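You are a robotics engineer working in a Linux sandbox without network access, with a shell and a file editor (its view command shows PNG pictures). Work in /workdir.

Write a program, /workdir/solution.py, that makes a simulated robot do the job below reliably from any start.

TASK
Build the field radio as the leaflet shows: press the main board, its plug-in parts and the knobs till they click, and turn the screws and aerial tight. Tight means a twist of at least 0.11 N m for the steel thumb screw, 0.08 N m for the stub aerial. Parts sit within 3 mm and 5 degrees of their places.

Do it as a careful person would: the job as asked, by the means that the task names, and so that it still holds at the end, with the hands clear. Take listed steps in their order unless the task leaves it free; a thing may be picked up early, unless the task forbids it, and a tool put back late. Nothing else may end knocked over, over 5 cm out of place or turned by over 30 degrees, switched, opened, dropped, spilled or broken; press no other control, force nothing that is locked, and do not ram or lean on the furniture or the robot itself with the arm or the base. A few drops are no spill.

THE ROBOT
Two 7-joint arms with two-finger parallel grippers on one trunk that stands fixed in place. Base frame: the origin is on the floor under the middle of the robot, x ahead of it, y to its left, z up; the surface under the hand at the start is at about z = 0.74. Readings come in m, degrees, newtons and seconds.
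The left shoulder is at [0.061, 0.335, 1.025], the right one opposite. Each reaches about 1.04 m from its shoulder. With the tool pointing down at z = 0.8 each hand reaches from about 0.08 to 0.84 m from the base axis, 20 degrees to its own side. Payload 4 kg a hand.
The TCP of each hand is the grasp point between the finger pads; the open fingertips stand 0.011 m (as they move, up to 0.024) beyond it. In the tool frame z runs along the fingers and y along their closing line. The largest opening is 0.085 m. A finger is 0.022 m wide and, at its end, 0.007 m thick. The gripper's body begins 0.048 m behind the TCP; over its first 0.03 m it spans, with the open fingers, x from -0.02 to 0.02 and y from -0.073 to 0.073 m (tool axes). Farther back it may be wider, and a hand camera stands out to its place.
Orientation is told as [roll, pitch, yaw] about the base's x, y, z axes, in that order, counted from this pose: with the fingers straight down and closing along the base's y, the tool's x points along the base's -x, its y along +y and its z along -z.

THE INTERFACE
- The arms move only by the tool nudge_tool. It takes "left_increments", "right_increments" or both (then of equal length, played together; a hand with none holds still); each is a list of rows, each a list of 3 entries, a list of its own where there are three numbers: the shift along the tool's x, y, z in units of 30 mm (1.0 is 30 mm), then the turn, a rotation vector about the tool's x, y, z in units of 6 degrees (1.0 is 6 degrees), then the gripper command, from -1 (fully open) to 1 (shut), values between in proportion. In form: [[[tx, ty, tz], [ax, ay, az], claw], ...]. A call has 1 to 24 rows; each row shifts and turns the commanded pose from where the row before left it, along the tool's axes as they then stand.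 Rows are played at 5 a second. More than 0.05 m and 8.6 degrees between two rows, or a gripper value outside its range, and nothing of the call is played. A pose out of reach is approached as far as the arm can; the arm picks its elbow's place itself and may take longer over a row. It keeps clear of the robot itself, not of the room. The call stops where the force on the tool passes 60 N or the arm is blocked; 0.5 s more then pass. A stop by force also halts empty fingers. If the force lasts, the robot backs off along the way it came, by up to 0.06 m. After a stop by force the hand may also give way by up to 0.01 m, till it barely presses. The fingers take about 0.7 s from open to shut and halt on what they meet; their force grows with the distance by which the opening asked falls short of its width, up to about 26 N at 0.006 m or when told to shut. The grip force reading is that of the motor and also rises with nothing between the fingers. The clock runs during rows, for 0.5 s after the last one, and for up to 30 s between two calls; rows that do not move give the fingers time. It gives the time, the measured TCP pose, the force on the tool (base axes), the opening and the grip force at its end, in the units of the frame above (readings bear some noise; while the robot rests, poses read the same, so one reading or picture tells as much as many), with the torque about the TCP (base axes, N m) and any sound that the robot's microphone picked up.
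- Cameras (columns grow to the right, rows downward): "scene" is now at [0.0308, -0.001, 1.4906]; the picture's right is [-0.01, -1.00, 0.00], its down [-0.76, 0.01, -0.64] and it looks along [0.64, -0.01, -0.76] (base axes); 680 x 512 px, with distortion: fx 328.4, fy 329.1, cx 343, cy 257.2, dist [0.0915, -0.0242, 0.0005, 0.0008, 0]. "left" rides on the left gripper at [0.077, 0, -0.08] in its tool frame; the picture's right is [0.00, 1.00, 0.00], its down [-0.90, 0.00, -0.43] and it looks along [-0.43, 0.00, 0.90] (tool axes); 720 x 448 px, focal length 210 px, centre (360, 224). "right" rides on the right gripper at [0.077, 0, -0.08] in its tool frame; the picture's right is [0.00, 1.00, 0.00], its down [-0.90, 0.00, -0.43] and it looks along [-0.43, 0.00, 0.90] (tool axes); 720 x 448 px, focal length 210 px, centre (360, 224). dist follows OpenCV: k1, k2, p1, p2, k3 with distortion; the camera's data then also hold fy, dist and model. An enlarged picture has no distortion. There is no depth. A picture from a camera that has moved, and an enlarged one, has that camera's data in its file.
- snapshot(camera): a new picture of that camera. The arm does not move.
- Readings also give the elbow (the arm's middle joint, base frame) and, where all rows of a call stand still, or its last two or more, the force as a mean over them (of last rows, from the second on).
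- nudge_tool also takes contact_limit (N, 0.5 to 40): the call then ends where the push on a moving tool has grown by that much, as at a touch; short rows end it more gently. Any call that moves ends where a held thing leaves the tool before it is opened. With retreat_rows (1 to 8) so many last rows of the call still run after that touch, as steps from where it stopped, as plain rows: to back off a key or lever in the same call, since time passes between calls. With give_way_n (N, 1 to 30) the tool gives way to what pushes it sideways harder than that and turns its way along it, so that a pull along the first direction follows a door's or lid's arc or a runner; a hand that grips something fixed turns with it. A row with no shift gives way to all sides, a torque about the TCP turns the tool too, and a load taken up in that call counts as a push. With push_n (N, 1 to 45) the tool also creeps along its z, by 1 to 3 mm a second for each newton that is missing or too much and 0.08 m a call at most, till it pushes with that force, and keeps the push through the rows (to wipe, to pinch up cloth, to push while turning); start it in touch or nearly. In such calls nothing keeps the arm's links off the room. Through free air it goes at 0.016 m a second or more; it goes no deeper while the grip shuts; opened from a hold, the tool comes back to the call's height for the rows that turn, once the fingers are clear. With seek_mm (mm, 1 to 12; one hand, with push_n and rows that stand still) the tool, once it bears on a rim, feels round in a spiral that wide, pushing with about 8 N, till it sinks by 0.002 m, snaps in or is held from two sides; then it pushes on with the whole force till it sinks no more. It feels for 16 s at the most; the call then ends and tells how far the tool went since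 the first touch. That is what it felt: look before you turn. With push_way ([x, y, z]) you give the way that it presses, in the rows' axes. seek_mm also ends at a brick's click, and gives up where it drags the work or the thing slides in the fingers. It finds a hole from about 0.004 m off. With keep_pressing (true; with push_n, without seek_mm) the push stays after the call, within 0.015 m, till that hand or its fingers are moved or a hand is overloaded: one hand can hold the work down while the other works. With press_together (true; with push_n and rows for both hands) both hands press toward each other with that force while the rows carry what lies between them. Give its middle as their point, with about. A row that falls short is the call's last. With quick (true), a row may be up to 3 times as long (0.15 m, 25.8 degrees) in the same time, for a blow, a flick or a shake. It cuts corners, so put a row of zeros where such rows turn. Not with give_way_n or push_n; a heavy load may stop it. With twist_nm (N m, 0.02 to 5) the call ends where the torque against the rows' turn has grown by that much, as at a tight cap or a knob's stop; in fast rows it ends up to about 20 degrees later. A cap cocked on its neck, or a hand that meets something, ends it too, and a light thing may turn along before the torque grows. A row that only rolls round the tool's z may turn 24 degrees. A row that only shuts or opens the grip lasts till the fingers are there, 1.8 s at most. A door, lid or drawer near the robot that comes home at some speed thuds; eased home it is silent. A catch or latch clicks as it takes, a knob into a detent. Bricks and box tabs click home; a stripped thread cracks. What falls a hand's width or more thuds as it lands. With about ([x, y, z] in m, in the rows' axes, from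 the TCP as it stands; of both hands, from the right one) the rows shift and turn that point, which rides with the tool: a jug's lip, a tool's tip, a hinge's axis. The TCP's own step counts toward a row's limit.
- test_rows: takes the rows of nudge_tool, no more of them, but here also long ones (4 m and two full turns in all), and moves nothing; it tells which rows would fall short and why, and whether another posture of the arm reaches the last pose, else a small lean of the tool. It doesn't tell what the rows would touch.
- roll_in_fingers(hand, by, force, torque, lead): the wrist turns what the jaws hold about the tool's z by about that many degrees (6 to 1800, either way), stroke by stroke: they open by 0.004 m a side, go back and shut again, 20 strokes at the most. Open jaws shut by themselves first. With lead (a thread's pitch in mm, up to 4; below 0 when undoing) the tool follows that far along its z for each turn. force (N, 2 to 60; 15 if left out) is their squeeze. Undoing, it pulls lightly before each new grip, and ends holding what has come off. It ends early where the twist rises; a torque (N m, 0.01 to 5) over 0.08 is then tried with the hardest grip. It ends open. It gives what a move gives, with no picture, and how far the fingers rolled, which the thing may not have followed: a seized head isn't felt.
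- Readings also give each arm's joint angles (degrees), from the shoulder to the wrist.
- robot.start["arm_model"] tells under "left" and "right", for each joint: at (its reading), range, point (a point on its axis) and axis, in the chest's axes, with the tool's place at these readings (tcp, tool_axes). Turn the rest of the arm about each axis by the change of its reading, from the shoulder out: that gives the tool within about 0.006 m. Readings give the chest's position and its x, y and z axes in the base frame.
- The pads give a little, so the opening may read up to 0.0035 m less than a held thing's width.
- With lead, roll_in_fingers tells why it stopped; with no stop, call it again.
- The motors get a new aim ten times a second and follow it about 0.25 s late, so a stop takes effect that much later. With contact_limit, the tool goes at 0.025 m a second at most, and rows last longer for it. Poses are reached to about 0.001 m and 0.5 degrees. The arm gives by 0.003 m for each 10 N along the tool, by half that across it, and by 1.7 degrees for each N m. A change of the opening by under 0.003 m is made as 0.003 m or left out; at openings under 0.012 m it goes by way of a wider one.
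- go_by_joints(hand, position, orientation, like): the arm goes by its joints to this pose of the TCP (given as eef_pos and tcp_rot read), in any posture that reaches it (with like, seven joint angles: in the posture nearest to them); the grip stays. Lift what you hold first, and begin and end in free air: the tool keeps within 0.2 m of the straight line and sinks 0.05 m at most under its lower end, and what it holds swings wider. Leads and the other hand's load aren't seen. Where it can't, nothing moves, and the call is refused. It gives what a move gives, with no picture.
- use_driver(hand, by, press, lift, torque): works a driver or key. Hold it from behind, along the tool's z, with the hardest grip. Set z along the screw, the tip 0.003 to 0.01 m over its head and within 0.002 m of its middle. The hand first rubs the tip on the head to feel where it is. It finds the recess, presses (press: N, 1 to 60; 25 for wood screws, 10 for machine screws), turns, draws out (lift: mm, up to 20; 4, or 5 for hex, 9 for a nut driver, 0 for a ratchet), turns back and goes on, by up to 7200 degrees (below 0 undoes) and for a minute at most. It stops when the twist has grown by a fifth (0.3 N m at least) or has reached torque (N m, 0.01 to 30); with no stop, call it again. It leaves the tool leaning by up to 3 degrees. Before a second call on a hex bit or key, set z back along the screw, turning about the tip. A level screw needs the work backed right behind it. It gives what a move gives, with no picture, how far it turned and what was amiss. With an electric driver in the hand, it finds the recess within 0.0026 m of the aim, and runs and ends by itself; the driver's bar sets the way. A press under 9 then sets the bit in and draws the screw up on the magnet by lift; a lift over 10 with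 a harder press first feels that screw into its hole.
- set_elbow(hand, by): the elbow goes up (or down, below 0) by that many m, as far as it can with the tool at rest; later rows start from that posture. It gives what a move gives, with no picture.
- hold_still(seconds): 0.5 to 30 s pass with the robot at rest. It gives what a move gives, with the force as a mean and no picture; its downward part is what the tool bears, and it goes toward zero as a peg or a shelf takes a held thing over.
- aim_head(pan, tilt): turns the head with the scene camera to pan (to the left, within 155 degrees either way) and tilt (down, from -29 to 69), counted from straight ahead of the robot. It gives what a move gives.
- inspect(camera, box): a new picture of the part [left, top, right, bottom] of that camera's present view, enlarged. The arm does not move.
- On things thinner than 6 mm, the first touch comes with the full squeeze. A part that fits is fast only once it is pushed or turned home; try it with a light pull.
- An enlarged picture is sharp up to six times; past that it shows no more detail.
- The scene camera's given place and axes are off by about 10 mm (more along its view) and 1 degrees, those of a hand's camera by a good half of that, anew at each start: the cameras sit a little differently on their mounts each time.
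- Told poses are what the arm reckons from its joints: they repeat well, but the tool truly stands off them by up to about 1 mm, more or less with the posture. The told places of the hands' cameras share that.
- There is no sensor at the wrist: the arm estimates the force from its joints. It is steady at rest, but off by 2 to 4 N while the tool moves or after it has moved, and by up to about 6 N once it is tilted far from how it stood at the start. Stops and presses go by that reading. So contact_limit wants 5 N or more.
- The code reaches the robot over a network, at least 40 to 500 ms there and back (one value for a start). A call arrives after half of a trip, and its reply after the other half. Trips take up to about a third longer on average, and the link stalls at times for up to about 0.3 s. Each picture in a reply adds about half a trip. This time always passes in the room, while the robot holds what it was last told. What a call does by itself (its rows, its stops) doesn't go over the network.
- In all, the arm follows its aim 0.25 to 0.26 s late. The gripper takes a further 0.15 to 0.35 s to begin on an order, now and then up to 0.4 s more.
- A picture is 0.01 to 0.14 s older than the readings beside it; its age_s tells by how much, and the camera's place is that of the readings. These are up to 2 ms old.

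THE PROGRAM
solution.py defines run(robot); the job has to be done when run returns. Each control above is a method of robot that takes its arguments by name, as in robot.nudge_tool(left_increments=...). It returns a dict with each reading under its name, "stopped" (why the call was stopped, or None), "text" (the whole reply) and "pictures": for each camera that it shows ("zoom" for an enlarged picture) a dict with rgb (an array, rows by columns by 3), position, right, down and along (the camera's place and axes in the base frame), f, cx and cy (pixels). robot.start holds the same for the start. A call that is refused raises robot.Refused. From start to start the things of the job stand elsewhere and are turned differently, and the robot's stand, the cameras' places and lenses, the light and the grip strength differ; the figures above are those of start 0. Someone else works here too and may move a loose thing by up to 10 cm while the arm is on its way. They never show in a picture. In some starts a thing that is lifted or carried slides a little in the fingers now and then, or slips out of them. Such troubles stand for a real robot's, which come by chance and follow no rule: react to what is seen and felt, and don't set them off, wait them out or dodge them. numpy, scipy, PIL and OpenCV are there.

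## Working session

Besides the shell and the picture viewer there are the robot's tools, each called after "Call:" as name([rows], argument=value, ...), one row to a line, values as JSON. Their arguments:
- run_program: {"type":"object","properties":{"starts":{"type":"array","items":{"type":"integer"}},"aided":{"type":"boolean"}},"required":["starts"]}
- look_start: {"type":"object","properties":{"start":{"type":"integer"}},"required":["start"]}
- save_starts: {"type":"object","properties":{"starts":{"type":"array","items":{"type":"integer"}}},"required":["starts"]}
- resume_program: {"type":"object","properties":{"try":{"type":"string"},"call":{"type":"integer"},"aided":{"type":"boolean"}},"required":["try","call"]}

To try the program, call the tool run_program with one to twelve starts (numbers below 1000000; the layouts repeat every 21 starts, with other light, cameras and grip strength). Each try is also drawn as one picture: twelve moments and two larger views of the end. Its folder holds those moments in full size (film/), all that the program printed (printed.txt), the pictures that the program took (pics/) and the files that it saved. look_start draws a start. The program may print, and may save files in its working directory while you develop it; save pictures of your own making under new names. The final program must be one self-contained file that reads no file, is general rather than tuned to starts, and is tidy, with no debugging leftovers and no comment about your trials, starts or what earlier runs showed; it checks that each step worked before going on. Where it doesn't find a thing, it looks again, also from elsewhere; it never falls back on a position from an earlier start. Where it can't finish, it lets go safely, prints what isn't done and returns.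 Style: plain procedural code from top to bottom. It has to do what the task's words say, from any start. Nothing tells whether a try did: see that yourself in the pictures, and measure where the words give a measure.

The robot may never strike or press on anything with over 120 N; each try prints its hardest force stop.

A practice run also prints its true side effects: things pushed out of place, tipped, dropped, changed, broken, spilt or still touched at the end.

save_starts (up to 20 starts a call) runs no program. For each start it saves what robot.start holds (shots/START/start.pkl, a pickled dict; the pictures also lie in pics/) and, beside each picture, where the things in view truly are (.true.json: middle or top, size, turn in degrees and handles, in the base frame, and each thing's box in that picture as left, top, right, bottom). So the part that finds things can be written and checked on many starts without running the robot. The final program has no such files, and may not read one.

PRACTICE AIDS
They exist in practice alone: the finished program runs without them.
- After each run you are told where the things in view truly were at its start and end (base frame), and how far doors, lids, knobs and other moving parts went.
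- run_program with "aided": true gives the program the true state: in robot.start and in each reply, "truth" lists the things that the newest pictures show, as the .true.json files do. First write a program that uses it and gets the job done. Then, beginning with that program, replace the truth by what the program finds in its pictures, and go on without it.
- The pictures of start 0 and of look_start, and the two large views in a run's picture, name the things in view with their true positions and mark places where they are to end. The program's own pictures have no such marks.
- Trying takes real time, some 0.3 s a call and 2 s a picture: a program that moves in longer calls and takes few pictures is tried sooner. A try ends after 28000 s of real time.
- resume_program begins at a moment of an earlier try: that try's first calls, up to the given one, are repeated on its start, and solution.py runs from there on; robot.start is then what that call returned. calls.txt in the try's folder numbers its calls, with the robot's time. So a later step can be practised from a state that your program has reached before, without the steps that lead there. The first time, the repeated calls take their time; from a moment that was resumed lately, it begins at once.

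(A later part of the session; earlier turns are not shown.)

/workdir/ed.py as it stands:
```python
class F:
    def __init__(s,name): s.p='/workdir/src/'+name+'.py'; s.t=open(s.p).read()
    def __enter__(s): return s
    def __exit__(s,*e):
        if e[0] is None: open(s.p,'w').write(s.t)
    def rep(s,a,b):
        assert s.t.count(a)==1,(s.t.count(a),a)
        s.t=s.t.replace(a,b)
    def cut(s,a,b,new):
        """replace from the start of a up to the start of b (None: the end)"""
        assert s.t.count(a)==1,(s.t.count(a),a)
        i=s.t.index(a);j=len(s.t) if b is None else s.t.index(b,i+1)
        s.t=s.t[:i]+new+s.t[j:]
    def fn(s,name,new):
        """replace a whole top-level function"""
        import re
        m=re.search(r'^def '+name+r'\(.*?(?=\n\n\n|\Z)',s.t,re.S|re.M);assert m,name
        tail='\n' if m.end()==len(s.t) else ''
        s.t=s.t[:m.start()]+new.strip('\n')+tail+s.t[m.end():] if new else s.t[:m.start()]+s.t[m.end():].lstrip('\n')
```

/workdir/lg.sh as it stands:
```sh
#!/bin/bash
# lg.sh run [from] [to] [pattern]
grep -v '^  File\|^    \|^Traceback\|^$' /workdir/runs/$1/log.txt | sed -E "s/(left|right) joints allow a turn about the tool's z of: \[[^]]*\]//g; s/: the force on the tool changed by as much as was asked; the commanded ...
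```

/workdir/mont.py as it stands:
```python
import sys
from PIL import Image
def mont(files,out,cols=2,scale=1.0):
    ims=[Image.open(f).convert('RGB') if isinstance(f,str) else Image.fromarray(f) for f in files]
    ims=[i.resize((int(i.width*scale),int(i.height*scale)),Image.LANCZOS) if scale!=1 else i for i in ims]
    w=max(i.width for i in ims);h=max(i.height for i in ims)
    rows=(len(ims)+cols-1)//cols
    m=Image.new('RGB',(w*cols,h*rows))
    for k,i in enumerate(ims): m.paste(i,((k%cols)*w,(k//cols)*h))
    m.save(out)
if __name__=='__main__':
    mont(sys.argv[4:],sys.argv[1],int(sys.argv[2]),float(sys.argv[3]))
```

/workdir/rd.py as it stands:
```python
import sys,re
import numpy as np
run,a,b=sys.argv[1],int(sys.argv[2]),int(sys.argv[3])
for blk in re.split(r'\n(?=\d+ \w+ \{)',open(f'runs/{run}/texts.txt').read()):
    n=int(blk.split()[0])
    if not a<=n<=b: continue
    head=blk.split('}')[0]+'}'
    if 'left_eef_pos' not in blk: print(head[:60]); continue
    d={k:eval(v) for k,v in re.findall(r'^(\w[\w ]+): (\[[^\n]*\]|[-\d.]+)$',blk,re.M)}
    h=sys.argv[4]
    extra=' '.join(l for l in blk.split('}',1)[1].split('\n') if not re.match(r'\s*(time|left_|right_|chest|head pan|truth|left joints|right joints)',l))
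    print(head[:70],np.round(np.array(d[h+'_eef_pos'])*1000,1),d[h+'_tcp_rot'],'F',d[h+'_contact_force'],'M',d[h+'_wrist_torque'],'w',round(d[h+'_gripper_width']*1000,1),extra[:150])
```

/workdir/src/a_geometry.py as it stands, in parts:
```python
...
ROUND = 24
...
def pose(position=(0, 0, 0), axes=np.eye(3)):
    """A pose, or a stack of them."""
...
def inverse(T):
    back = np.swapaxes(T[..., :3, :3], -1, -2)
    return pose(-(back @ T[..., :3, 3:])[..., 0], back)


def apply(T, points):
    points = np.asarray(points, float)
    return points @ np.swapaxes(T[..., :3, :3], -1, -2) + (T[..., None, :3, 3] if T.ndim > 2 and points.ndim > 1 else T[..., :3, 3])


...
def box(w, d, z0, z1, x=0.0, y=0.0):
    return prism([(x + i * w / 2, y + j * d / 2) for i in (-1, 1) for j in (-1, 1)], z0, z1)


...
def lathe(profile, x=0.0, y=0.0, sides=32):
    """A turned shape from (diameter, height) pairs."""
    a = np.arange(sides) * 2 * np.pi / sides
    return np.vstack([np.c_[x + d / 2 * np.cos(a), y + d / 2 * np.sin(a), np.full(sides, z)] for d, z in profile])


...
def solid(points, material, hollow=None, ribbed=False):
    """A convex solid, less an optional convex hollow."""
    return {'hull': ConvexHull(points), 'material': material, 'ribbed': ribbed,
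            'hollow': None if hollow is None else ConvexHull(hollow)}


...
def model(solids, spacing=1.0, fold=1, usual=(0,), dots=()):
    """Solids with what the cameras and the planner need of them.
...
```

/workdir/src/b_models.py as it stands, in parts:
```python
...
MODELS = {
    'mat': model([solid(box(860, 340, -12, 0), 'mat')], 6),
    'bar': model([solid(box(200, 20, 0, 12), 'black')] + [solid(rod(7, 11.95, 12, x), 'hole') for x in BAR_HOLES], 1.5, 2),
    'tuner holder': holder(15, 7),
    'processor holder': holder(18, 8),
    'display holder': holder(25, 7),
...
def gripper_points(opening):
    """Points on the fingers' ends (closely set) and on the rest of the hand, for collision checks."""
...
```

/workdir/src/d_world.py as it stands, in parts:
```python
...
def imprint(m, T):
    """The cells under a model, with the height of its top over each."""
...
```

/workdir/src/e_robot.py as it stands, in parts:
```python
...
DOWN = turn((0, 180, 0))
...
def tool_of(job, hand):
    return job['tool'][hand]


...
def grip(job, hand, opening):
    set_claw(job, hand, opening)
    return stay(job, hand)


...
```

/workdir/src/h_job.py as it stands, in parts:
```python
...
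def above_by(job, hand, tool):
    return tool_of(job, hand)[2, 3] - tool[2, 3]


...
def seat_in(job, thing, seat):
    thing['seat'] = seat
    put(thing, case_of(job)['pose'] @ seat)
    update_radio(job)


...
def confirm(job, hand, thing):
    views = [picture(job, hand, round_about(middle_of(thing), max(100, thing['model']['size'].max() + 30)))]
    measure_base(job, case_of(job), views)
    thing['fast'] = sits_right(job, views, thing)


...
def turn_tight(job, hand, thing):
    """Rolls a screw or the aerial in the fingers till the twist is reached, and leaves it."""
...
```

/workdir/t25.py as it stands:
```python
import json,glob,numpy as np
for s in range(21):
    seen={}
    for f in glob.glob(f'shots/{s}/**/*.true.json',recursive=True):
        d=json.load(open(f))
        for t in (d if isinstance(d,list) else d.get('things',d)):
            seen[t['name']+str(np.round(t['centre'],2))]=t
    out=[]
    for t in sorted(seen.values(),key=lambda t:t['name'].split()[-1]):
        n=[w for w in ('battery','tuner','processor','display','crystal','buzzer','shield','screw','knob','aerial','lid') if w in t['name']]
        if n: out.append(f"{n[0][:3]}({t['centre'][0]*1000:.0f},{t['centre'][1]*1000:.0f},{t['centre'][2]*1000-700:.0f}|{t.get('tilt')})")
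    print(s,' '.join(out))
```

```bash
cd /workdir; cat > t63.py <<'E'
from dev import *
T=pose((752.2,-201.1,796.9),Rotation.from_euler('xyz',[0.3,27.7,143.2],degrees=True).as_matrix())@DOWN
print(apply(inverse(T),np.array([680,-160,847.])), T[:3,:3])
for op in (37,):
    near,far=gripper_points(op);P=apply(T,far);d=np.linalg.norm(P[:,:2]-(680,-160),axis=1)
    for r in (4,7,10,15,20): print(r,P[d<r,2].min() if (d<r).any() else None, far[d<r][P[d<r,2].argmin()] if (d<r).any() else None)
E
python t63.py; ls runs/015_start39/ck | head -20; cat src/d_world.py | sed -n 40,100p
```

```text
[-49.7   10.77 -82.62] [[ 0.71 -0.6   0.37]
 [-0.53 -0.8  -0.28]
 [ 0.46  0.   -0.89]]
4 888.3670316701733 [ -32.      8.17 -120.07]
7 868.8599623486416 [ -36.23   13.93 -100.22]
10 852.9608356798525 [-51.  18. -90.]
15 847.8243937318766 [-62.  13. -90.]
20 842.5186274245716 [-39.   0. -72.]
0070.pkl
0083.pkl
0090.pkl
0095.pkl
0107.pkl
0114.pkl
0118.pkl
0124.pkl
0135.pkl
0145.pkl
0158.pkl
0165.pkl
0178.pkl
0185.pkl
0189.pkl
0195.pkl
0208.pkl
0215.pkl
0228.pkl
0235.pkl


def new_thing(kind, T):
    thing = {'kind': kind, 'model': MODELS[kind], 'seat': None, 'clicked': False, 'fast': False, 'last seen': None,
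             'plug seen': False, 'reversed': False, 'misses': 0, 'misfits': 0, 'troubles': 0}
    put(thing, T)
    return thing


def put(thing, T):
    """Notes where a thing is; None while it is in a hand or lost."""
    thing['pose'] = T
    thing['imprint'] = None if T is None else imprint(thing['model'], T)


def lose(thing, point):
    """Notes that a thing is no longer where it was, but may be near a point."""
    put(thing, None)
    thing.update({'last seen': point, 'seat': None, 'fast': False, 'plug seen': False})


def middle_of(thing):
    return apply(thing['pose'], thing['model']['middle'])


def standing(job, *but):
    return [thing for thing in job['things'] if thing['pose'] is not None and not any(thing is other for other in but)]


def named(job, kind):
    return [thing for thing in job['things'] if thing['kind'] == kind]


def fitted(job):
    return [thing for thing in job['things'] if thing['seat'] is not None]


def bases(job):
    """The things on which a small part might come to lie."""
    return [thing for thing in standing(job) if thing['seat'] is not None or thing['model']['size'][0] > 100]


def relief_with(job, things):
    relief = job['ground'].copy()
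    for thing in things:
        np.maximum.at(relief, *thing['imprint'])
    return relief


def relief_of(job, *but):
    return relief_with(job, standing(job, *but))


def padded(relief, by):
    return cv2.dilate(relief, cv2.getStructuringElement(cv2.MORPH_ELLIPSE, (2 * by + 1,) * 2))


def update_relief(job):
    job['padded relief'] = padded(np.maximum(relief_of(job), job['ground'] + 12), 12)
```

```bash
cd /workdir; W=230 ./lg.sh 015_start25 335 420 | head -70
```

```text
[337 682s w1092] held crystal [0. 0. 0.] 0.79 0.79 [-0. 0. -0. -0. -0. 0.] <err [-0.5 0.2 -0.3] tilt 90/90>
[339 687s w1096] set down, short -0.8
[341 690s w1101] == crystal cpu 211
[341 690s w1102] route crystal 8.6 [(right, [576, 12, 758], 60), (right, [715, 77, 765], 30)]
[348 702s w1116] close crystal 1.3 moved [0.3 0.2 0.3] <err [-0.3 0.7 0. ] tilt 90/90>
[348 702s w1116] route crystal 7.1 [(right, [577, 12, 758], 60), (right, [715, 77, 765], 30)]
[351 711s w1123] pick crystal right short 2.3 width 21 35.7 lean 60.0 spare 14 off [ 1.8 -1. -1.5 -0. -0.9 0.2]
[353 714s w1126] TROUBLE the fingers missed the crystal
[353 714s w1127] == crystal cpu 215
[353 714s w1127] route crystal 7.1 [(right, [577, 12, 758], 60), (right, [715, 77, 765], 30)]
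[357 718s w1135] close crystal 1.31 moved [0. 0.2 0.1] <err [-0.3 0.9 0.1] tilt 90/90>
[357 718s w1135] route crystal 7.1 [(right, [577, 12, 758], 60), (right, [715, 77, 765], 30)]
[360 726s w1142] pick crystal right short 2.6 width 21 34.7 lean 60.0 spare 14 off [ 1.6 -0.7 -2.4 0.1 -0.7 -0.1]
[362 729s w1146] TROUBLE the fingers missed the crystal
[362 729s w1146] == crystal cpu 218
[362 729s w1170] route crystal 12.5 [(right, [577, 12, 758], 40), (right, [566, 195, 752], 50), (left, [566, 195, 752], 5), (left, [715, 77, 765], 5)]
[368 758s w1193] close crystal 0.99 moved [ 0.1 -0.9 0.5] <err [-0.1 0. 0.6] tilt 90/90>
[368 758s w1213] route crystal 12.5 [(right, [577, 11, 759], 40), (right, [566, 195, 752], 50), (left, [566, 195, 752], 5), (left, [715, 77, 765], 5)]
[372 783s w1228] pick crystal right short 0.5 width 21 21.3 lean 40.0 spare 14 off [-0.1 0.7 -0.5 -0.2 -0.2 0. ]
[374 784s w1231] held crystal [0. 0. 0.] 0.96 0.96 [-0.4 -0. -0.3 -0.1 0. 0.2] <err [-0.3 0.1 0.1] tilt 90/90>
[374 784s w1231] == crystal cpu 256
[374 784s w1238] route crystal 8.6 [(right, [0, 0, 0], 50), (right, [566, 195, 752], 50), (left, [566, 195, 752], 5), (left, [715, 77, 765], 5)]
[377 797s w1251] held crystal [0. 0. 0.] 1.0 1.0 [ 0. 0. 0. -0.1 0. 0.1] <err [-0.3 0.3 0.2] yaw 1 tilt 0/1>
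[379 801s w1255] set down, short 0.0
[381 804s w1261] == crystal cpu 263
[381 804s w1261] route crystal 0.4 [(left, [567, 195, 752], 5), (left, [715, 77, 765], 5)]
[388 816s w1278] close crystal 1.2 moved [ 0.3 -0.5 -0.6] <err [ 0.3 -0.3 -0.7] yaw 0 tilt 0/0>
[388 816s w1278] route crystal 0.4 [(left, [567, 195, 751], 5), (left, [715, 77, 765], 5)]
[392 826s w1286] pick crystal left short 0.3 width 21 21.3 lean 5.0 spare 14 off [-0.1 -0.1 -0.3 0.2 -0.1 0.2]
[394 828s w1289] held crystal [ 0. -1.2 0. ] 0.24 0.68 [-0.8 0. -0.6 -0.1 -0. 0.1] <err [-0.1 0.1 -0.5] yaw 0 tilt 0/2>
[394 828s w1290] == crystal cpu 267
[394 828s w1290] route crystal 0.1 [(left, [0, 0, 0], 5), (left, [715, 77, 765], 5)]
[397 833s w1297] held crystal [ 0. 0. -12.] 0.73 0.82 [ 0. 0. -0.9 -0.2 -12. 0.3] <err [ 0.2 0.5 -0.4] yaw -1 tilt 12/2>
[398 833s w1300] radio 0.71 [ 0.6 0.2 0.2 0.3 -0. -0.1] at [706. 70.3 752.2]
[400 837s w1305] held crystal [0. 0. 0.] 1.0 1.0 [ 0. 0. -0. -0.2 0. 0.3] <err [ 0.3 1.1 -0.3] yaw -1 tilt 0/12>
[401 837s w1310] radio 0.73 [-0. 0. 0. 0.2 -0.1 -0.1] at [705.9 70.3 752. ]
[401 837s w1310] == lined up crystal cpu 272
[402 842s w1315] FEED crystal short 6.6 rim 7 lean 17.0 off [ 0.4 -0.4]
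[403 850s w1337] {push_n: 10, seek_mm: 3} left [715.9 80.2 793.2] F [ 0.1 -0.7 1.5] w 20.6 | the left tool went since the first touch: [-0.00, 0.00, -0.00] stopped in row 8 (left hand): it sank and bears again, or is held from two
[403 850s w1337] SOUGHT short 1.7 off [0.1 1. ]
[404 852s w1345] {push_n: 20} left [716.1 80. 791.7] F [-4. 1.5 20. ] w 20.6 | 
[405 854s w1351] {push_n: 28} left [716. 78.9 789.9] F [-6.5 2.6 29.4] w 20.6 | heard: snap
[405 854s w1351] PRESSED crystal True short -1.6
[408 858s w1366] radio 0.7 [-0.4 -0. -0. 0.2 -0. -0. ] at [705.6 70.3 752. ]
[408 858s w1366] sits crystal [1. 0.93 0.5 0.48] [ 0. 0.1 -0. 0.1 0. -0.1] <err [ 0.6 0.2 -0.1] yaw -0 tilt 0/0>
[408 858s w1366] == buzzer cpu 273
[408 858s w1393] route buzzer 24.6 [(right, [604, -417, 758], 40), (right, [623, -345, 759], 50), (left, [623, -345, 759], 50), (left, [603, -72, 752], 40), (left, [603, -72, 752], 5), (left, [715, 57, 765], 5)]
[415 894s w1470] close buzzer 0.96 moved [-0.6 -0.5 0.1] <err [-0.4 -0. 0.1] tilt 180/180>
[415 894s w1492] route buzzer 24.7 [(right, [604, -417, 758], 40), (right, [623, -345, 759], 50), (left, [623, -345, 759], 50), (left, [603, -72, 752], 40), (left, [603, -72, 752], 5), (left, [715, 57, 765], 5)]
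[419 924s w1512] pick buzzer right short 0.6 width 15 14.7 lean 40.0 spare 14 off [-0.7 -0.1 -0.7 -0.1 0.1 0. ]
```

```bash
cd /workdir; W=330 ./lg.sh 015_start21 535 620 | grep -v "^\[[0-9]* [0-9]*s w[0-9]*\] ==" | head -60; python rd.py 015_start21 550 554 right
```

```text
[536 1222s w2133] close screw 1.12 moved [ 1. 0.2 -0.2] <err [ 0.2 -0.4 0.6] tilt 90/90>
[536 1222s w2135] route screw 10.8 [(left, [587, -107, 763], 40), (left, [567, -166, 755], 50), (left, [567, -166, 755], 0), (left, [654, 120, 782], 0)]
[540 1232s w2145] pick screw left short 0.2 width 20 20.1 lean 40.0 spare 14 off [-0.6 0.2 -0.1 0.2 -0.2 -0.1]
[542 1233s w2150] held screw [0. 0. 0.] 0.93 0.93 [ 0.1 0. 0.1 0. -0. 0. ] <err [-0. 0.4 0.1] tilt 90/90>
[542 1233s w2151] route screw 8.8 [(left, [0, 0, 0], 50), (left, [567, -166, 755], 50), (left, [567, -166, 755], 0), (left, [654, 120, 782], 0)]
[546 1242s w2166] held screw [0. 0. 0.] 0.87 0.87 [ 0. 0. -0. 0. 0. 0.] <err [-0.8 -0.5 0.3] tilt 0/1>
[547 1242s w2168] bar 0.58 [ 0.5 -0.8 0. 0. -0. 0.5] at [ 567. -256.7 751.8]
[549 1243s w2171] held screw [0. 0. 0.] 0.85 0.85 [ 0. 0. -0. 0.1 0. 0.1] <err [-0.1 -0.3 0.4] tilt 0/0>
[550 1243s w2173] bar 0.63 [-0.5 -1.3 0.9 0. -0. -0.3] at [ 566.6 -258. 752.8]
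[551 1246s w2177] FEED screw short 8.7 rim 9 lean 50.0 off [-0.4 -0.3]
[552 1256s w2211] {push_n: 10, seek_mm: 3} left [ 544.7 -176. 787.9] F [-3. 0.8 1.3] w 19.5 | the left tool went since the first touch: [-0.00, 0, -0.00] stopped in row 8 (left hand): it sank and bears again, or is held from two sides; the commanded pose is now the measured one
[552 1256s w2211] SOUGHT short 0.2 off [-8.4 -0.4]
[554 1259s w2217] route screw 0.4 [(left, [558, -168, 756], 0), (left, [654, 120, 782], 0)]
[559 1263s w2225] close screw 0.42 moved [ 4.2 6.4 -10.6] <err [18.2 26.2 -4. ] tilt 52/90>
[559 1263s w2225] TROUBLE the screw is not where it was
[577 1282s w2247] located screw 155 [ 544. -188. 762.] 92 False
[577 1282s w2248] route screw 16.6 [(right, [611, -386, 763], 1), (right, [645, -278, 762], 0), (left, [645, -278, 762], 40), (left, [566, -168, 756], 50), (left, [566, -168, 756], 0), (left, [654, 120, 782], 0)]
[582 1291s w2260] close screw 1.13 moved [ 0.2 -0.3 -1.3] <err [-0.9 -0.7 -0.3] tilt 90/90>
[582 1291s w2261] route screw 16.6 [(right, [612, -386, 762], 0), (right, [645, -278, 762], 0), (left, [645, -278, 762], 40), (left, [566, -168, 756], 50), (left, [566, -168, 756], 0), (left, [654, 120, 782], 0)]
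[586 1302s w2271] pick screw right short -0.3 width 20 20.1 lean 0.0 spare 14 off [ 0.4 -0.5 -0. 0.1 0.4 -0.1]
[588 1303s w2274] held screw [0. 0. 0.] 0.87 0.87 [ 0.2 -0. 0.1 -0. 0.1 -0.1] <err [-0.7 -0.1 -0.1] tilt 90/90>
[588 1303s w2275] route screw 16.5 [(right, [0, 0, 0], 90), (right, [645, -278, 762], 0), (left, [645, -278, 762], 40), (left, [566, -168, 756], 50), (left, [566, -168, 756], 0), (left, [654, 120, 782], 0)]
[591 1309s w2284] held screw [0. 0. 0.] 0.84 0.84 [ 0. 0. 0. 0. 0.2 -0. ] <err [-0.7 -0.9 -0.5] tilt 90/90>
[593 1312s w2289] set down, short -0.3
[595 1315s w2294] route screw 10.5 [(left, [645, -278, 762], 40), (left, [566, -168, 756], 50), (left, [566, -168, 756], 0), (left, [654, 120, 782], 0)]
[600 1326s w2305] set_elbow {hand: left, by: 0.03} left [ 597.1 -193.3 814.5] F [0.6 3.7 0.8] w 85.2 | 
[603 1328s w2310] close screw 1.24 moved [-0.6 0.9 1.3] <err [-0.5 -0.2 0.8] tilt 90/90>
[603 1328s w2312] route screw 10.5 [(left, [645, -277, 763], 40), (left, [566, -168, 756], 50), (left, [566, -168, 756], 0), (left, [654, 120, 782], 0)]
[607 1338s w2322] pick screw left short -0.4 width 20 19.5 lean 40.0 spare 14 off [-0.3 -0.8 -0.3 0. 0.1 -0.3]
[609 1339s w2327] held screw [0. 0. 0.] 0.74 0.74 [-0.1 -0.1 -0. -0. -0. 0. ] <err [-0.3 -0.3 1.4] tilt 90/90>
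[609 1339s w2328] route screw 8.5 [(left, [0, 0, 0], 50), (left, [566, -168, 756], 50), (left, [566, -168, 756], 0), (left, [654, 120, 782], 0)]
[612 1345s w2337] held screw [0. 0. 0.] 0.81 0.81 [ 0. -0.1 0. 0. -0. -0.1] <err [-0.9 -0.5 -0.3] tilt 0/1>
[613 1345s w2339] bar 0.87 [ 3.3 3.3 -1.3 -0.2 0.1 -0.3] at [ 569.9 -254.7 750.5]
[615 1346s w2342] held screw [0. 0. 0.] 0.8 0.8 [-0. 0. -0. -0. -0. 0.] <err [-0.4 -0.2 -0. ] tilt 0/0>
[616 1346s w2344] bar 0.75 [-3.6 -0.9 0.6 -0.2 0.3 -0.6] at [ 566.2 -255.6 752.4]
[617 1349s w2348] FEED screw short 8.9 rim 9 lean 50.0 off [-0.3 -0.4]
[618 1352s w2359] {push_n: 10, seek_mm: 3} left [ 552.4 -169.4 787.9] F [-3.3 0.4 0.2] w 19.5 | the left tool went since the first touch: [-0.00, 0.00, -0.00] stopped in row 8 (left hand): it sank and bears again, or is held from two sides; the commanded pose is now the measured one
[618 1352s w2359] SOUGHT short -0.0 off [-0.9 -0.4]
[620 1355s w2364] route screw 0.4 [(left, [567, -166, 755], 1), (left, [654, 120, 782], 0)]
550 inspect {'camera': 'left', 'box': [148, 178, 546, 426]}
551 nudge_tool {'contact_limit': 6} [ 402.7 -520.  1018.5] [0.1, 0.0, 110.2] F [-0.2, -1.1, 0.9] M [0.13, -0.02, -0.07] w 33.6 stopped in row 5 (left hand): the force on the tool changed by as much as was asked; the commanded pose now lies on the row's line, as far along as th
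552 nudge_tool {'push_n': 10, 'seek_mm': 3} [ 402.7 -520.  1018.5] [0.1, 0.0, 110.2] F [-0.3, -1.4, 1.1] M [0.09, -0.09, -0.09] w 33.6 the left tool went since the first touch: [-0.008, 0.0, -0.0083] stopped in row 8 (left hand): it sank and bears again, or is held from two sides; the
553 nudge_tool {} [ 402.7 -520.  1018.5] [0.1, 0.0, 110.2] F [-0.3, -1.3, 1.1] M [0.08, -0.08, -0.09] w 33.6 
554 nudge_tool {} [ 402.7 -520.  1018.5] [0.1, 0.0, 110.2] F [-0.2, -1.2, 1.3] M [0.07, -0.08, -0.09] w 33.6 
```

```bash
cd /workdir; grep -h SOUGHT runs/01[2-5]*/log.txt | awk '{$1="";$2="";$3="";print}' | tr '\n' ';' | cut -c1-3000; grep -n "imprint" src/*.py; cat e6.py; cat build.py
```

```text
   SOUGHT short -0.2 off [0.2 0.2];   SOUGHT short 7.0 off [-2.5 -0.1];   SOUGHT short 1.0 off [0.1 1.5];   SOUGHT short 7.2 off [-0.7 -7.9];   SOUGHT short 0.7 off [-0.6 0.3];   SOUGHT short 0.6 off [-0.8 -1.6];   SOUGHT short 1.9 off [ 0.1 -0.5];   SOUGHT short 2.1 off [0.2 0.1];   SOUGHT short 7.1 off [-0.8 -1.4];   SOUGHT short 9.5 off [2. 3.3];   SOUGHT short 0.6 off [-1.6 0.9];   SOUGHT short -0.2 off [-0.4 0.8];   SOUGHT short 1.8 off [-1.1 1. ];   SOUGHT short 0.2 off [-8.4 -0.4];   SOUGHT short -0.0 off [-0.9 -0.4];   SOUGHT short 1.4 off [-0.6 -0.6];   SOUGHT short 1.1 off [-0.3 -0.6];   SOUGHT short -1.2 off [-1. 1.1];   SOUGHT short -0.1 off [ 0.7 -0.5];   SOUGHT short 0.2 off [0.1 0.3];   SOUGHT short 1.7 off [0.1 1. ];   SOUGHT short 0.6 off [-2.8 -1.1];   SOUGHT short 6.6 off [-1. -1.7];   SOUGHT short 1.4 off [-0.4 -0.7];   SOUGHT short 0.8 off [-0.5 0.4];   SOUGHT short 0.3 off [-0.4 -2.8];   SOUGHT short 1.1 off [-2.3 0.4];
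src/d_world.py:27:def imprint(m, T):
src/d_world.py:52:    thing['imprint'] = None if T is None else imprint(thing['model'], T)
src/d_world.py:85:        np.maximum.at(relief, *thing['imprint'])
src/f_scene.py:46:    cells, heights = imprint(MODELS['mat'], mat)
src/g_plan.py:142:        np.maximum.at(room['own'], *thing['imprint'])
_attempt = attempt
def attempt(step, job, *arguments):
    try:
        return _attempt(step, job, *arguments)
    except Exception:
        log('CRASH', traceback.format_exc()[-1200:].replace('\n', ' | '))
        DEV['crashes'] = DEV.get('crashes', 0) + 1
        if DEV['crashes'] > 4: job['vain searches'] = 9
        return False
_survey = survey
def survey(job):
    _survey(job)
    log([(t['kind'], middle_of(t).round().tolist()) for t in job['things']], [six_of(job['lens'][h]['error'], np.zeros(3)) for h in HANDS])
import glob,sys,re
src=''.join(open(f).read() for f in sorted(glob.glob('/workdir/src/[a-z]_*.py')))
if len(sys.argv)>1 and sys.argv[1]=='final':
    src=''.join(l for l in src.splitlines(True) if not l.rstrip().endswith('#dev'))
else:
    src+=open('/workdir/devhooks.py').read()+''.join('\n\n'+open(f).read() for f in sys.argv[1:])
open('/workdir/solution.py','w').write(src)
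compile(src,'solution.py','exec')
```

```bash
cd /workdir; cat > p2.py <<'E'
from ed import F
with F('b_models') as f:
    f.rep("solid(box(30, 36, -132, -90, -47), 'black')","solid(box(30, 36, -132, -83, -47), 'black')")
    f.rep("""'black')], 1.5, ROUND),
}
""","""'black')], 1.5, ROUND),
}

# A thin mast could slip between the points by which the hand is checked for collisions, so it gets a wider berth.
BULK = {**MODELS, 'aerial': model([solid(lathe([(15, 0), (15, 20), (30, 55), (30, 99)]), 'black')], 5)}
""")
with F('d_world') as f:
    f.rep("imprint(thing['model'], T)","imprint(BULK[thing['kind']], T)")
    f.rep("'misses': 0, 'misfits': 0, 'troubles': 0}","'rolled': 0, 'misses': 0, 'misfits': 0, 'troubles': 0}")
with F('g_plan') as f:
    f.rep("np.maximum.at(room['own'], *thing['imprint'])","np.maximum.at(room['own'], *imprint(thing['model'], thing['pose']))")
with F('h_job') as f:
    f.rep("""        return job['click'] or above_by(job, hand, home) < max(short - 1.5, rim - 0.7)
""","""        aside = np.linalg.norm((tool_of(job, hand) - home)[:2, 3])
        return job['click'] or aside < 5 and above_by(job, hand, home) < max(short - 1.5, rim - 0.7)
""")
    f.rep("""        tight = 'rose to the torque' in text
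""","""        thing['rolled'] += sum(map(float, re.findall(r'fingers rolled: ([\\d.]+)', text)))
        tight = 'rose to the torque' in text
""")
    f.rep("""        job['held'][hand] = None
        seat_in(job, thing, seat)
        turn_tight(job, hand, thing)
        return confirm(job, hand, thing)
""","""        job['held'][hand], thing['rolled'] = None, 0
        seat_in(job, thing, seat)
        turn_tight(job, hand, thing)
        if thing['rolled'] > THREADS[kind]:
            confirm(job, hand, thing)
        return
""")
    f.rep("""PRESS_AT = {""","""# The degrees that each thread takes at least; a twist that rises sooner is tried again with a straighter grip.
THREADS = {'screw': 1950, 'aerial': 1350}
PRESS_AT = {""")
E
python p2.py; python -c "
from dev import *
print(BULK['aerial']['size'])"; python t25.py
```

```text
[30. 30. 99.]
0 bat(553,93,61|0) buz(884,-241,49|180) cry(562,-67,58|90) kno(596,-164,61|0) kno(494,-248,51|90) kno(823,-376,61|0) lid(770,300,80|0) tun(753,-176,60|0) pro(643,-312,60|0) dis(690,-422,51|13) scr(575,-109,62|90) scr(535,-173,62|90) scr(625,-385,62|90) scr(740,-260,62|90) shi(799,126,62|0)
1 aer(680,-360,99|0) bat(583,332,61|0) cry(543,24,58|90) kno(613,-183,61|0) kno(593,-105,61|0) kno(717,-170,61|0) lid(770,300,80|0) tun(556,-58,60|0) pro(811,-93,60|0) dis(841,-329,61|0) scr(567,-165,67|0) scr(519,-204,62|90) scr(731,-387,62|90) scr(587,-280,64|103) shi(506,-314,59|26)
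2 bat(596,136,61|0) buz(613,-238,61|0) cry(724,-269,58|90) kno(653,-43,61|0) kno(531,-69,61|0) kno(488,29,51|90) lid(770,400,80|0) tun(896,-112,48|180) pro(616,-291,60|0) dis(755,-195,61|0) scr(570,-9,62|90) scr(540,-149,62|90) scr(615,81,62|90) scr(768,-19,62|90) shi(622,-164,62|0)
3 bat(536,385,61|0) buz(583,122,61|0) cry(575,-264,58|90) kno(533,-1,61|0) kno(516,-74,61|0) kno(777,-285,61|0) lid(770,400,80|0) tun(630,-198,60|0) pro(669,-41,60|0) dis(522,-215,61|0) scr(614,-120,62|90) scr(661,-82,62|90) scr(801,-84,65|105) scr(846,-235,62|90) shi(524,57,62|0)
4 bat(509,320,59|24) buz(604,-417,49|180) cry(611,97,58|90) kno(551,-62,61|0) kno(637,-196,61|0) kno(835,-133,61|0) lid(770,350,80|0) tun(727,-103,60|0) pro(869,-279,50|22) dis(760,-321,61|0) scr(542,-167,62|90) scr(662,-114,62|90) scr(493,-45,48|65) scr(846,-333,62|90) shi(522,107,62|0)
5 bat(568,398,61|0) buz(696,-225,61|0) cry(501,-186,49|56) kno(635,-135,61|0) kno(591,-125,61|0) kno(760,-123,61|0) lid(770,400,80|0) tun(806,51,60|0) pro(804,151,60|0) dis(636,-272,61|0) scr(513,-40,62|90) scr(559,-6,62|90) scr(586,88,62|90) scr(716,-319,53|104) shi(835,-261,62|0)
6 bat(570,434,61|0) buz(807,-115,61|0) cry(775,-195,58|90) kno(654,29,61|0) kno(624,-15,61|0) kno(608,105,61|0) lid(770,450,80|0) tun(799,22,60|0) pro(640,-157,60|0) dis(717,-277,50|27) scr(553,18,62|90) scr(590,-92,62|90) scr(526,-143,62|90) scr(639,-220,62|90) shi(503,186,58|23)
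7 bat(570,108,61|0) buz(801,-228,61|0) cry(527,10,58|90) kno(640,-182,61|0) kno(495,-181,51|90) kno(817,-355,61|0) lid(770,350,80|0) tun(595,-229,60|0) pro(741,-189,63|18) dis(714,-100,61|0) scr(507,-10,48|64) scr(592,-134,62|90) scr(664,-278,62|90) scr(726,-335,62|90) shi(812,1,62|0)
8 bat(587,177,61|0) buz(834,-16,61|0) cry(825,28,58|90) kno(611,-100,61|0) kno(526,-108,61|0) kno(683,-267,61|0) lid(770,350,80|0) tun(599,5,60|0) pro(768,-268,61|23) dis(635,-300,61|0) scr(543,-197,62|90) scr(662,-193,62|90) scr(721,-221,64|103) scr(557,-324,62|90) shi(779,-368,60|30)
9 bat(569,337,61|0) buz(678,-298,61|0) cry(891,-406,46|90) kno(659,-259,61|0) kno(526,-173,61|0) kno(565,-47,61|0) lid(770,300,80|0) tun(608,-316,60|0) pro(848,-334,60|0) dis(747,-209,61|0) scr(653,-188,62|90) scr(605,-182,62|90) scr(711,-123,62|90) scr(738,-294,64|103) shi(726,-357,62|0)
10 bat(516,374,61|0) buz(599,-147,61|0) cry(732,76,58|90) kno(659,57,61|0) kno(609,-47,61|0) kno(781,-223,49|0) lid(770,500,80|0) tun(497,-73,48|0) pro(684,-78,60|0) dis(784,55,61|33) scr(527,1,62|90) scr(600,91,62|90) scr(664,-19,62|90) scr(827,-192,62|90) shi(711,-217,60|26)
11 bat(490,169,53|90) buz(532,-157,61|0) cry(738,-179,58|90) kno(518,91,61|0) kno(543,37,61|0) kno(483,-231,49|180) lid(770,500,80|0) tun(622,-207,60|0) pro(788,-145,62|26) dis(825,107,61|0) scr(591,-14,62|90) scr(544,-6,62|90) scr(582,113,62|90) scr(723,-128,62|90) shi(596,257,62|0)
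12 bat(561,36,61|0) buz(652,-247,61|0) cry(517,-345,58|90) kno(490,-176,51|88) kno(610,-161,61|0) kno(815,19,61|0) lid(770,350,80|0) tun(835,-331,60|0) pro(846,-193,60|0) dis(780,-322,61|0) scr(582,-73,62|90) scr(641,-116,62|90) scr(729,-158,62|90) scr(722,-304,62|90) shi(516,-247,62|0)
13 bat(536,199,61|0) buz(568,34,61|0) cry(552,69,58|90) kno(653,-158,61|0) kno(520,-180,61|0) kno(587,-345,61|0) lid(770,350,80|0) tun(802,129,60|0) pro(519,-328,60|0) dis(801,6,61|0) scr(600,-124,62|90) scr(616,-51,62|90) scr(816,-249,62|90) scr(662,-244,62|90) shi(766,-348,62|0)
14 bat(561,390,61|0) buz(839,-61,61|0) cry(649,-161,58|90) kno(632,-112,61|0) kno(601,-56,61|0) kno(639,-256,61|0) lid(770,400,80|0) tun(586,201,60|0) pro(820,-114,62|14) dis(747,-134,62|39) scr(548,-147,65|104) scr(566,-13,62|90) scr(535,159,62|90) scr(802,-264,62|90) shi(742,-222,62|0)
15 aer(680,-360,99|0) bat(559,-48,61|0) buz(751,-272,61|0) kno(564,-107,61|0) kno(648,-158,61|0) kno(497,-342,51|90) lid(770,300,80|0) tun(553,16,60|0) pro(836,-245,60|0) dis(603,-428,49|32) scr(530,-170,62|90) scr(530,-246,62|90) scr(711,-373,62|90) scr(733,-322,62|90) shi(800,-118,62|0)
16 bat(561,39,61|0) buz(667,-82,61|0) cry(603,158,58|90) kno(649,-20,61|0) kno(503,-35,51|90) kno(732,-46,61|0) lid(770,400,80|0) tun(799,46,60|0) pro(842,-155,60|0) dis(699,-188,61|32) scr(521,-104,62|90) scr(573,-26,62|90) scr(567,113,62|90) scr(633,-223,62|90) shi(783,-289,62|0)
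17 bat(503,32,57|20) buz(850,-183,61|0) cry(744,-111,58|90) kno(643,-65,61|0) kno(602,-84,61|0) kno(516,-201,61|0) lid(770,400,80|0) tun(707,-147,61|29) pro(724,-308,60|0) dis(798,-272,61|0) scr(575,-15,62|90) scr(539,-76,62|90) scr(593,-210,62|90) scr(601,-290,62|90) shi(596,104,62|0)
18 bat(517,437,61|0) buz(549,115,61|0) cry(539,157,58|90) kno(484,39,49|180) kno(604,-38,61|0) kno(745,-89,61|0) lid(770,500,80|0) tun(757,-205,60|0) pro(824,247,60|0) dis(841,-171,61|0) scr(651,27,62|90) scr(581,61,62|90) scr(561,212,62|90) scr(493,-77,52|180) shi(629,-94,62|0)
19 bat(575,353,61|0) buz(523,-257,61|0) cry(854,-127,58|90) kno(621,-60,61|0) kno(610,-139,61|0) kno(834,49,61|0) lid(770,400,80|0) tun(777,-284,60|0) pro(848,-265,60|0) dis(607,-297,61|0) scr(518,-135,62|90) scr(638,-18,62|90) scr(703,-374,50|90) scr(549,62,62|90) shi(559,220,62|0)
20 
```

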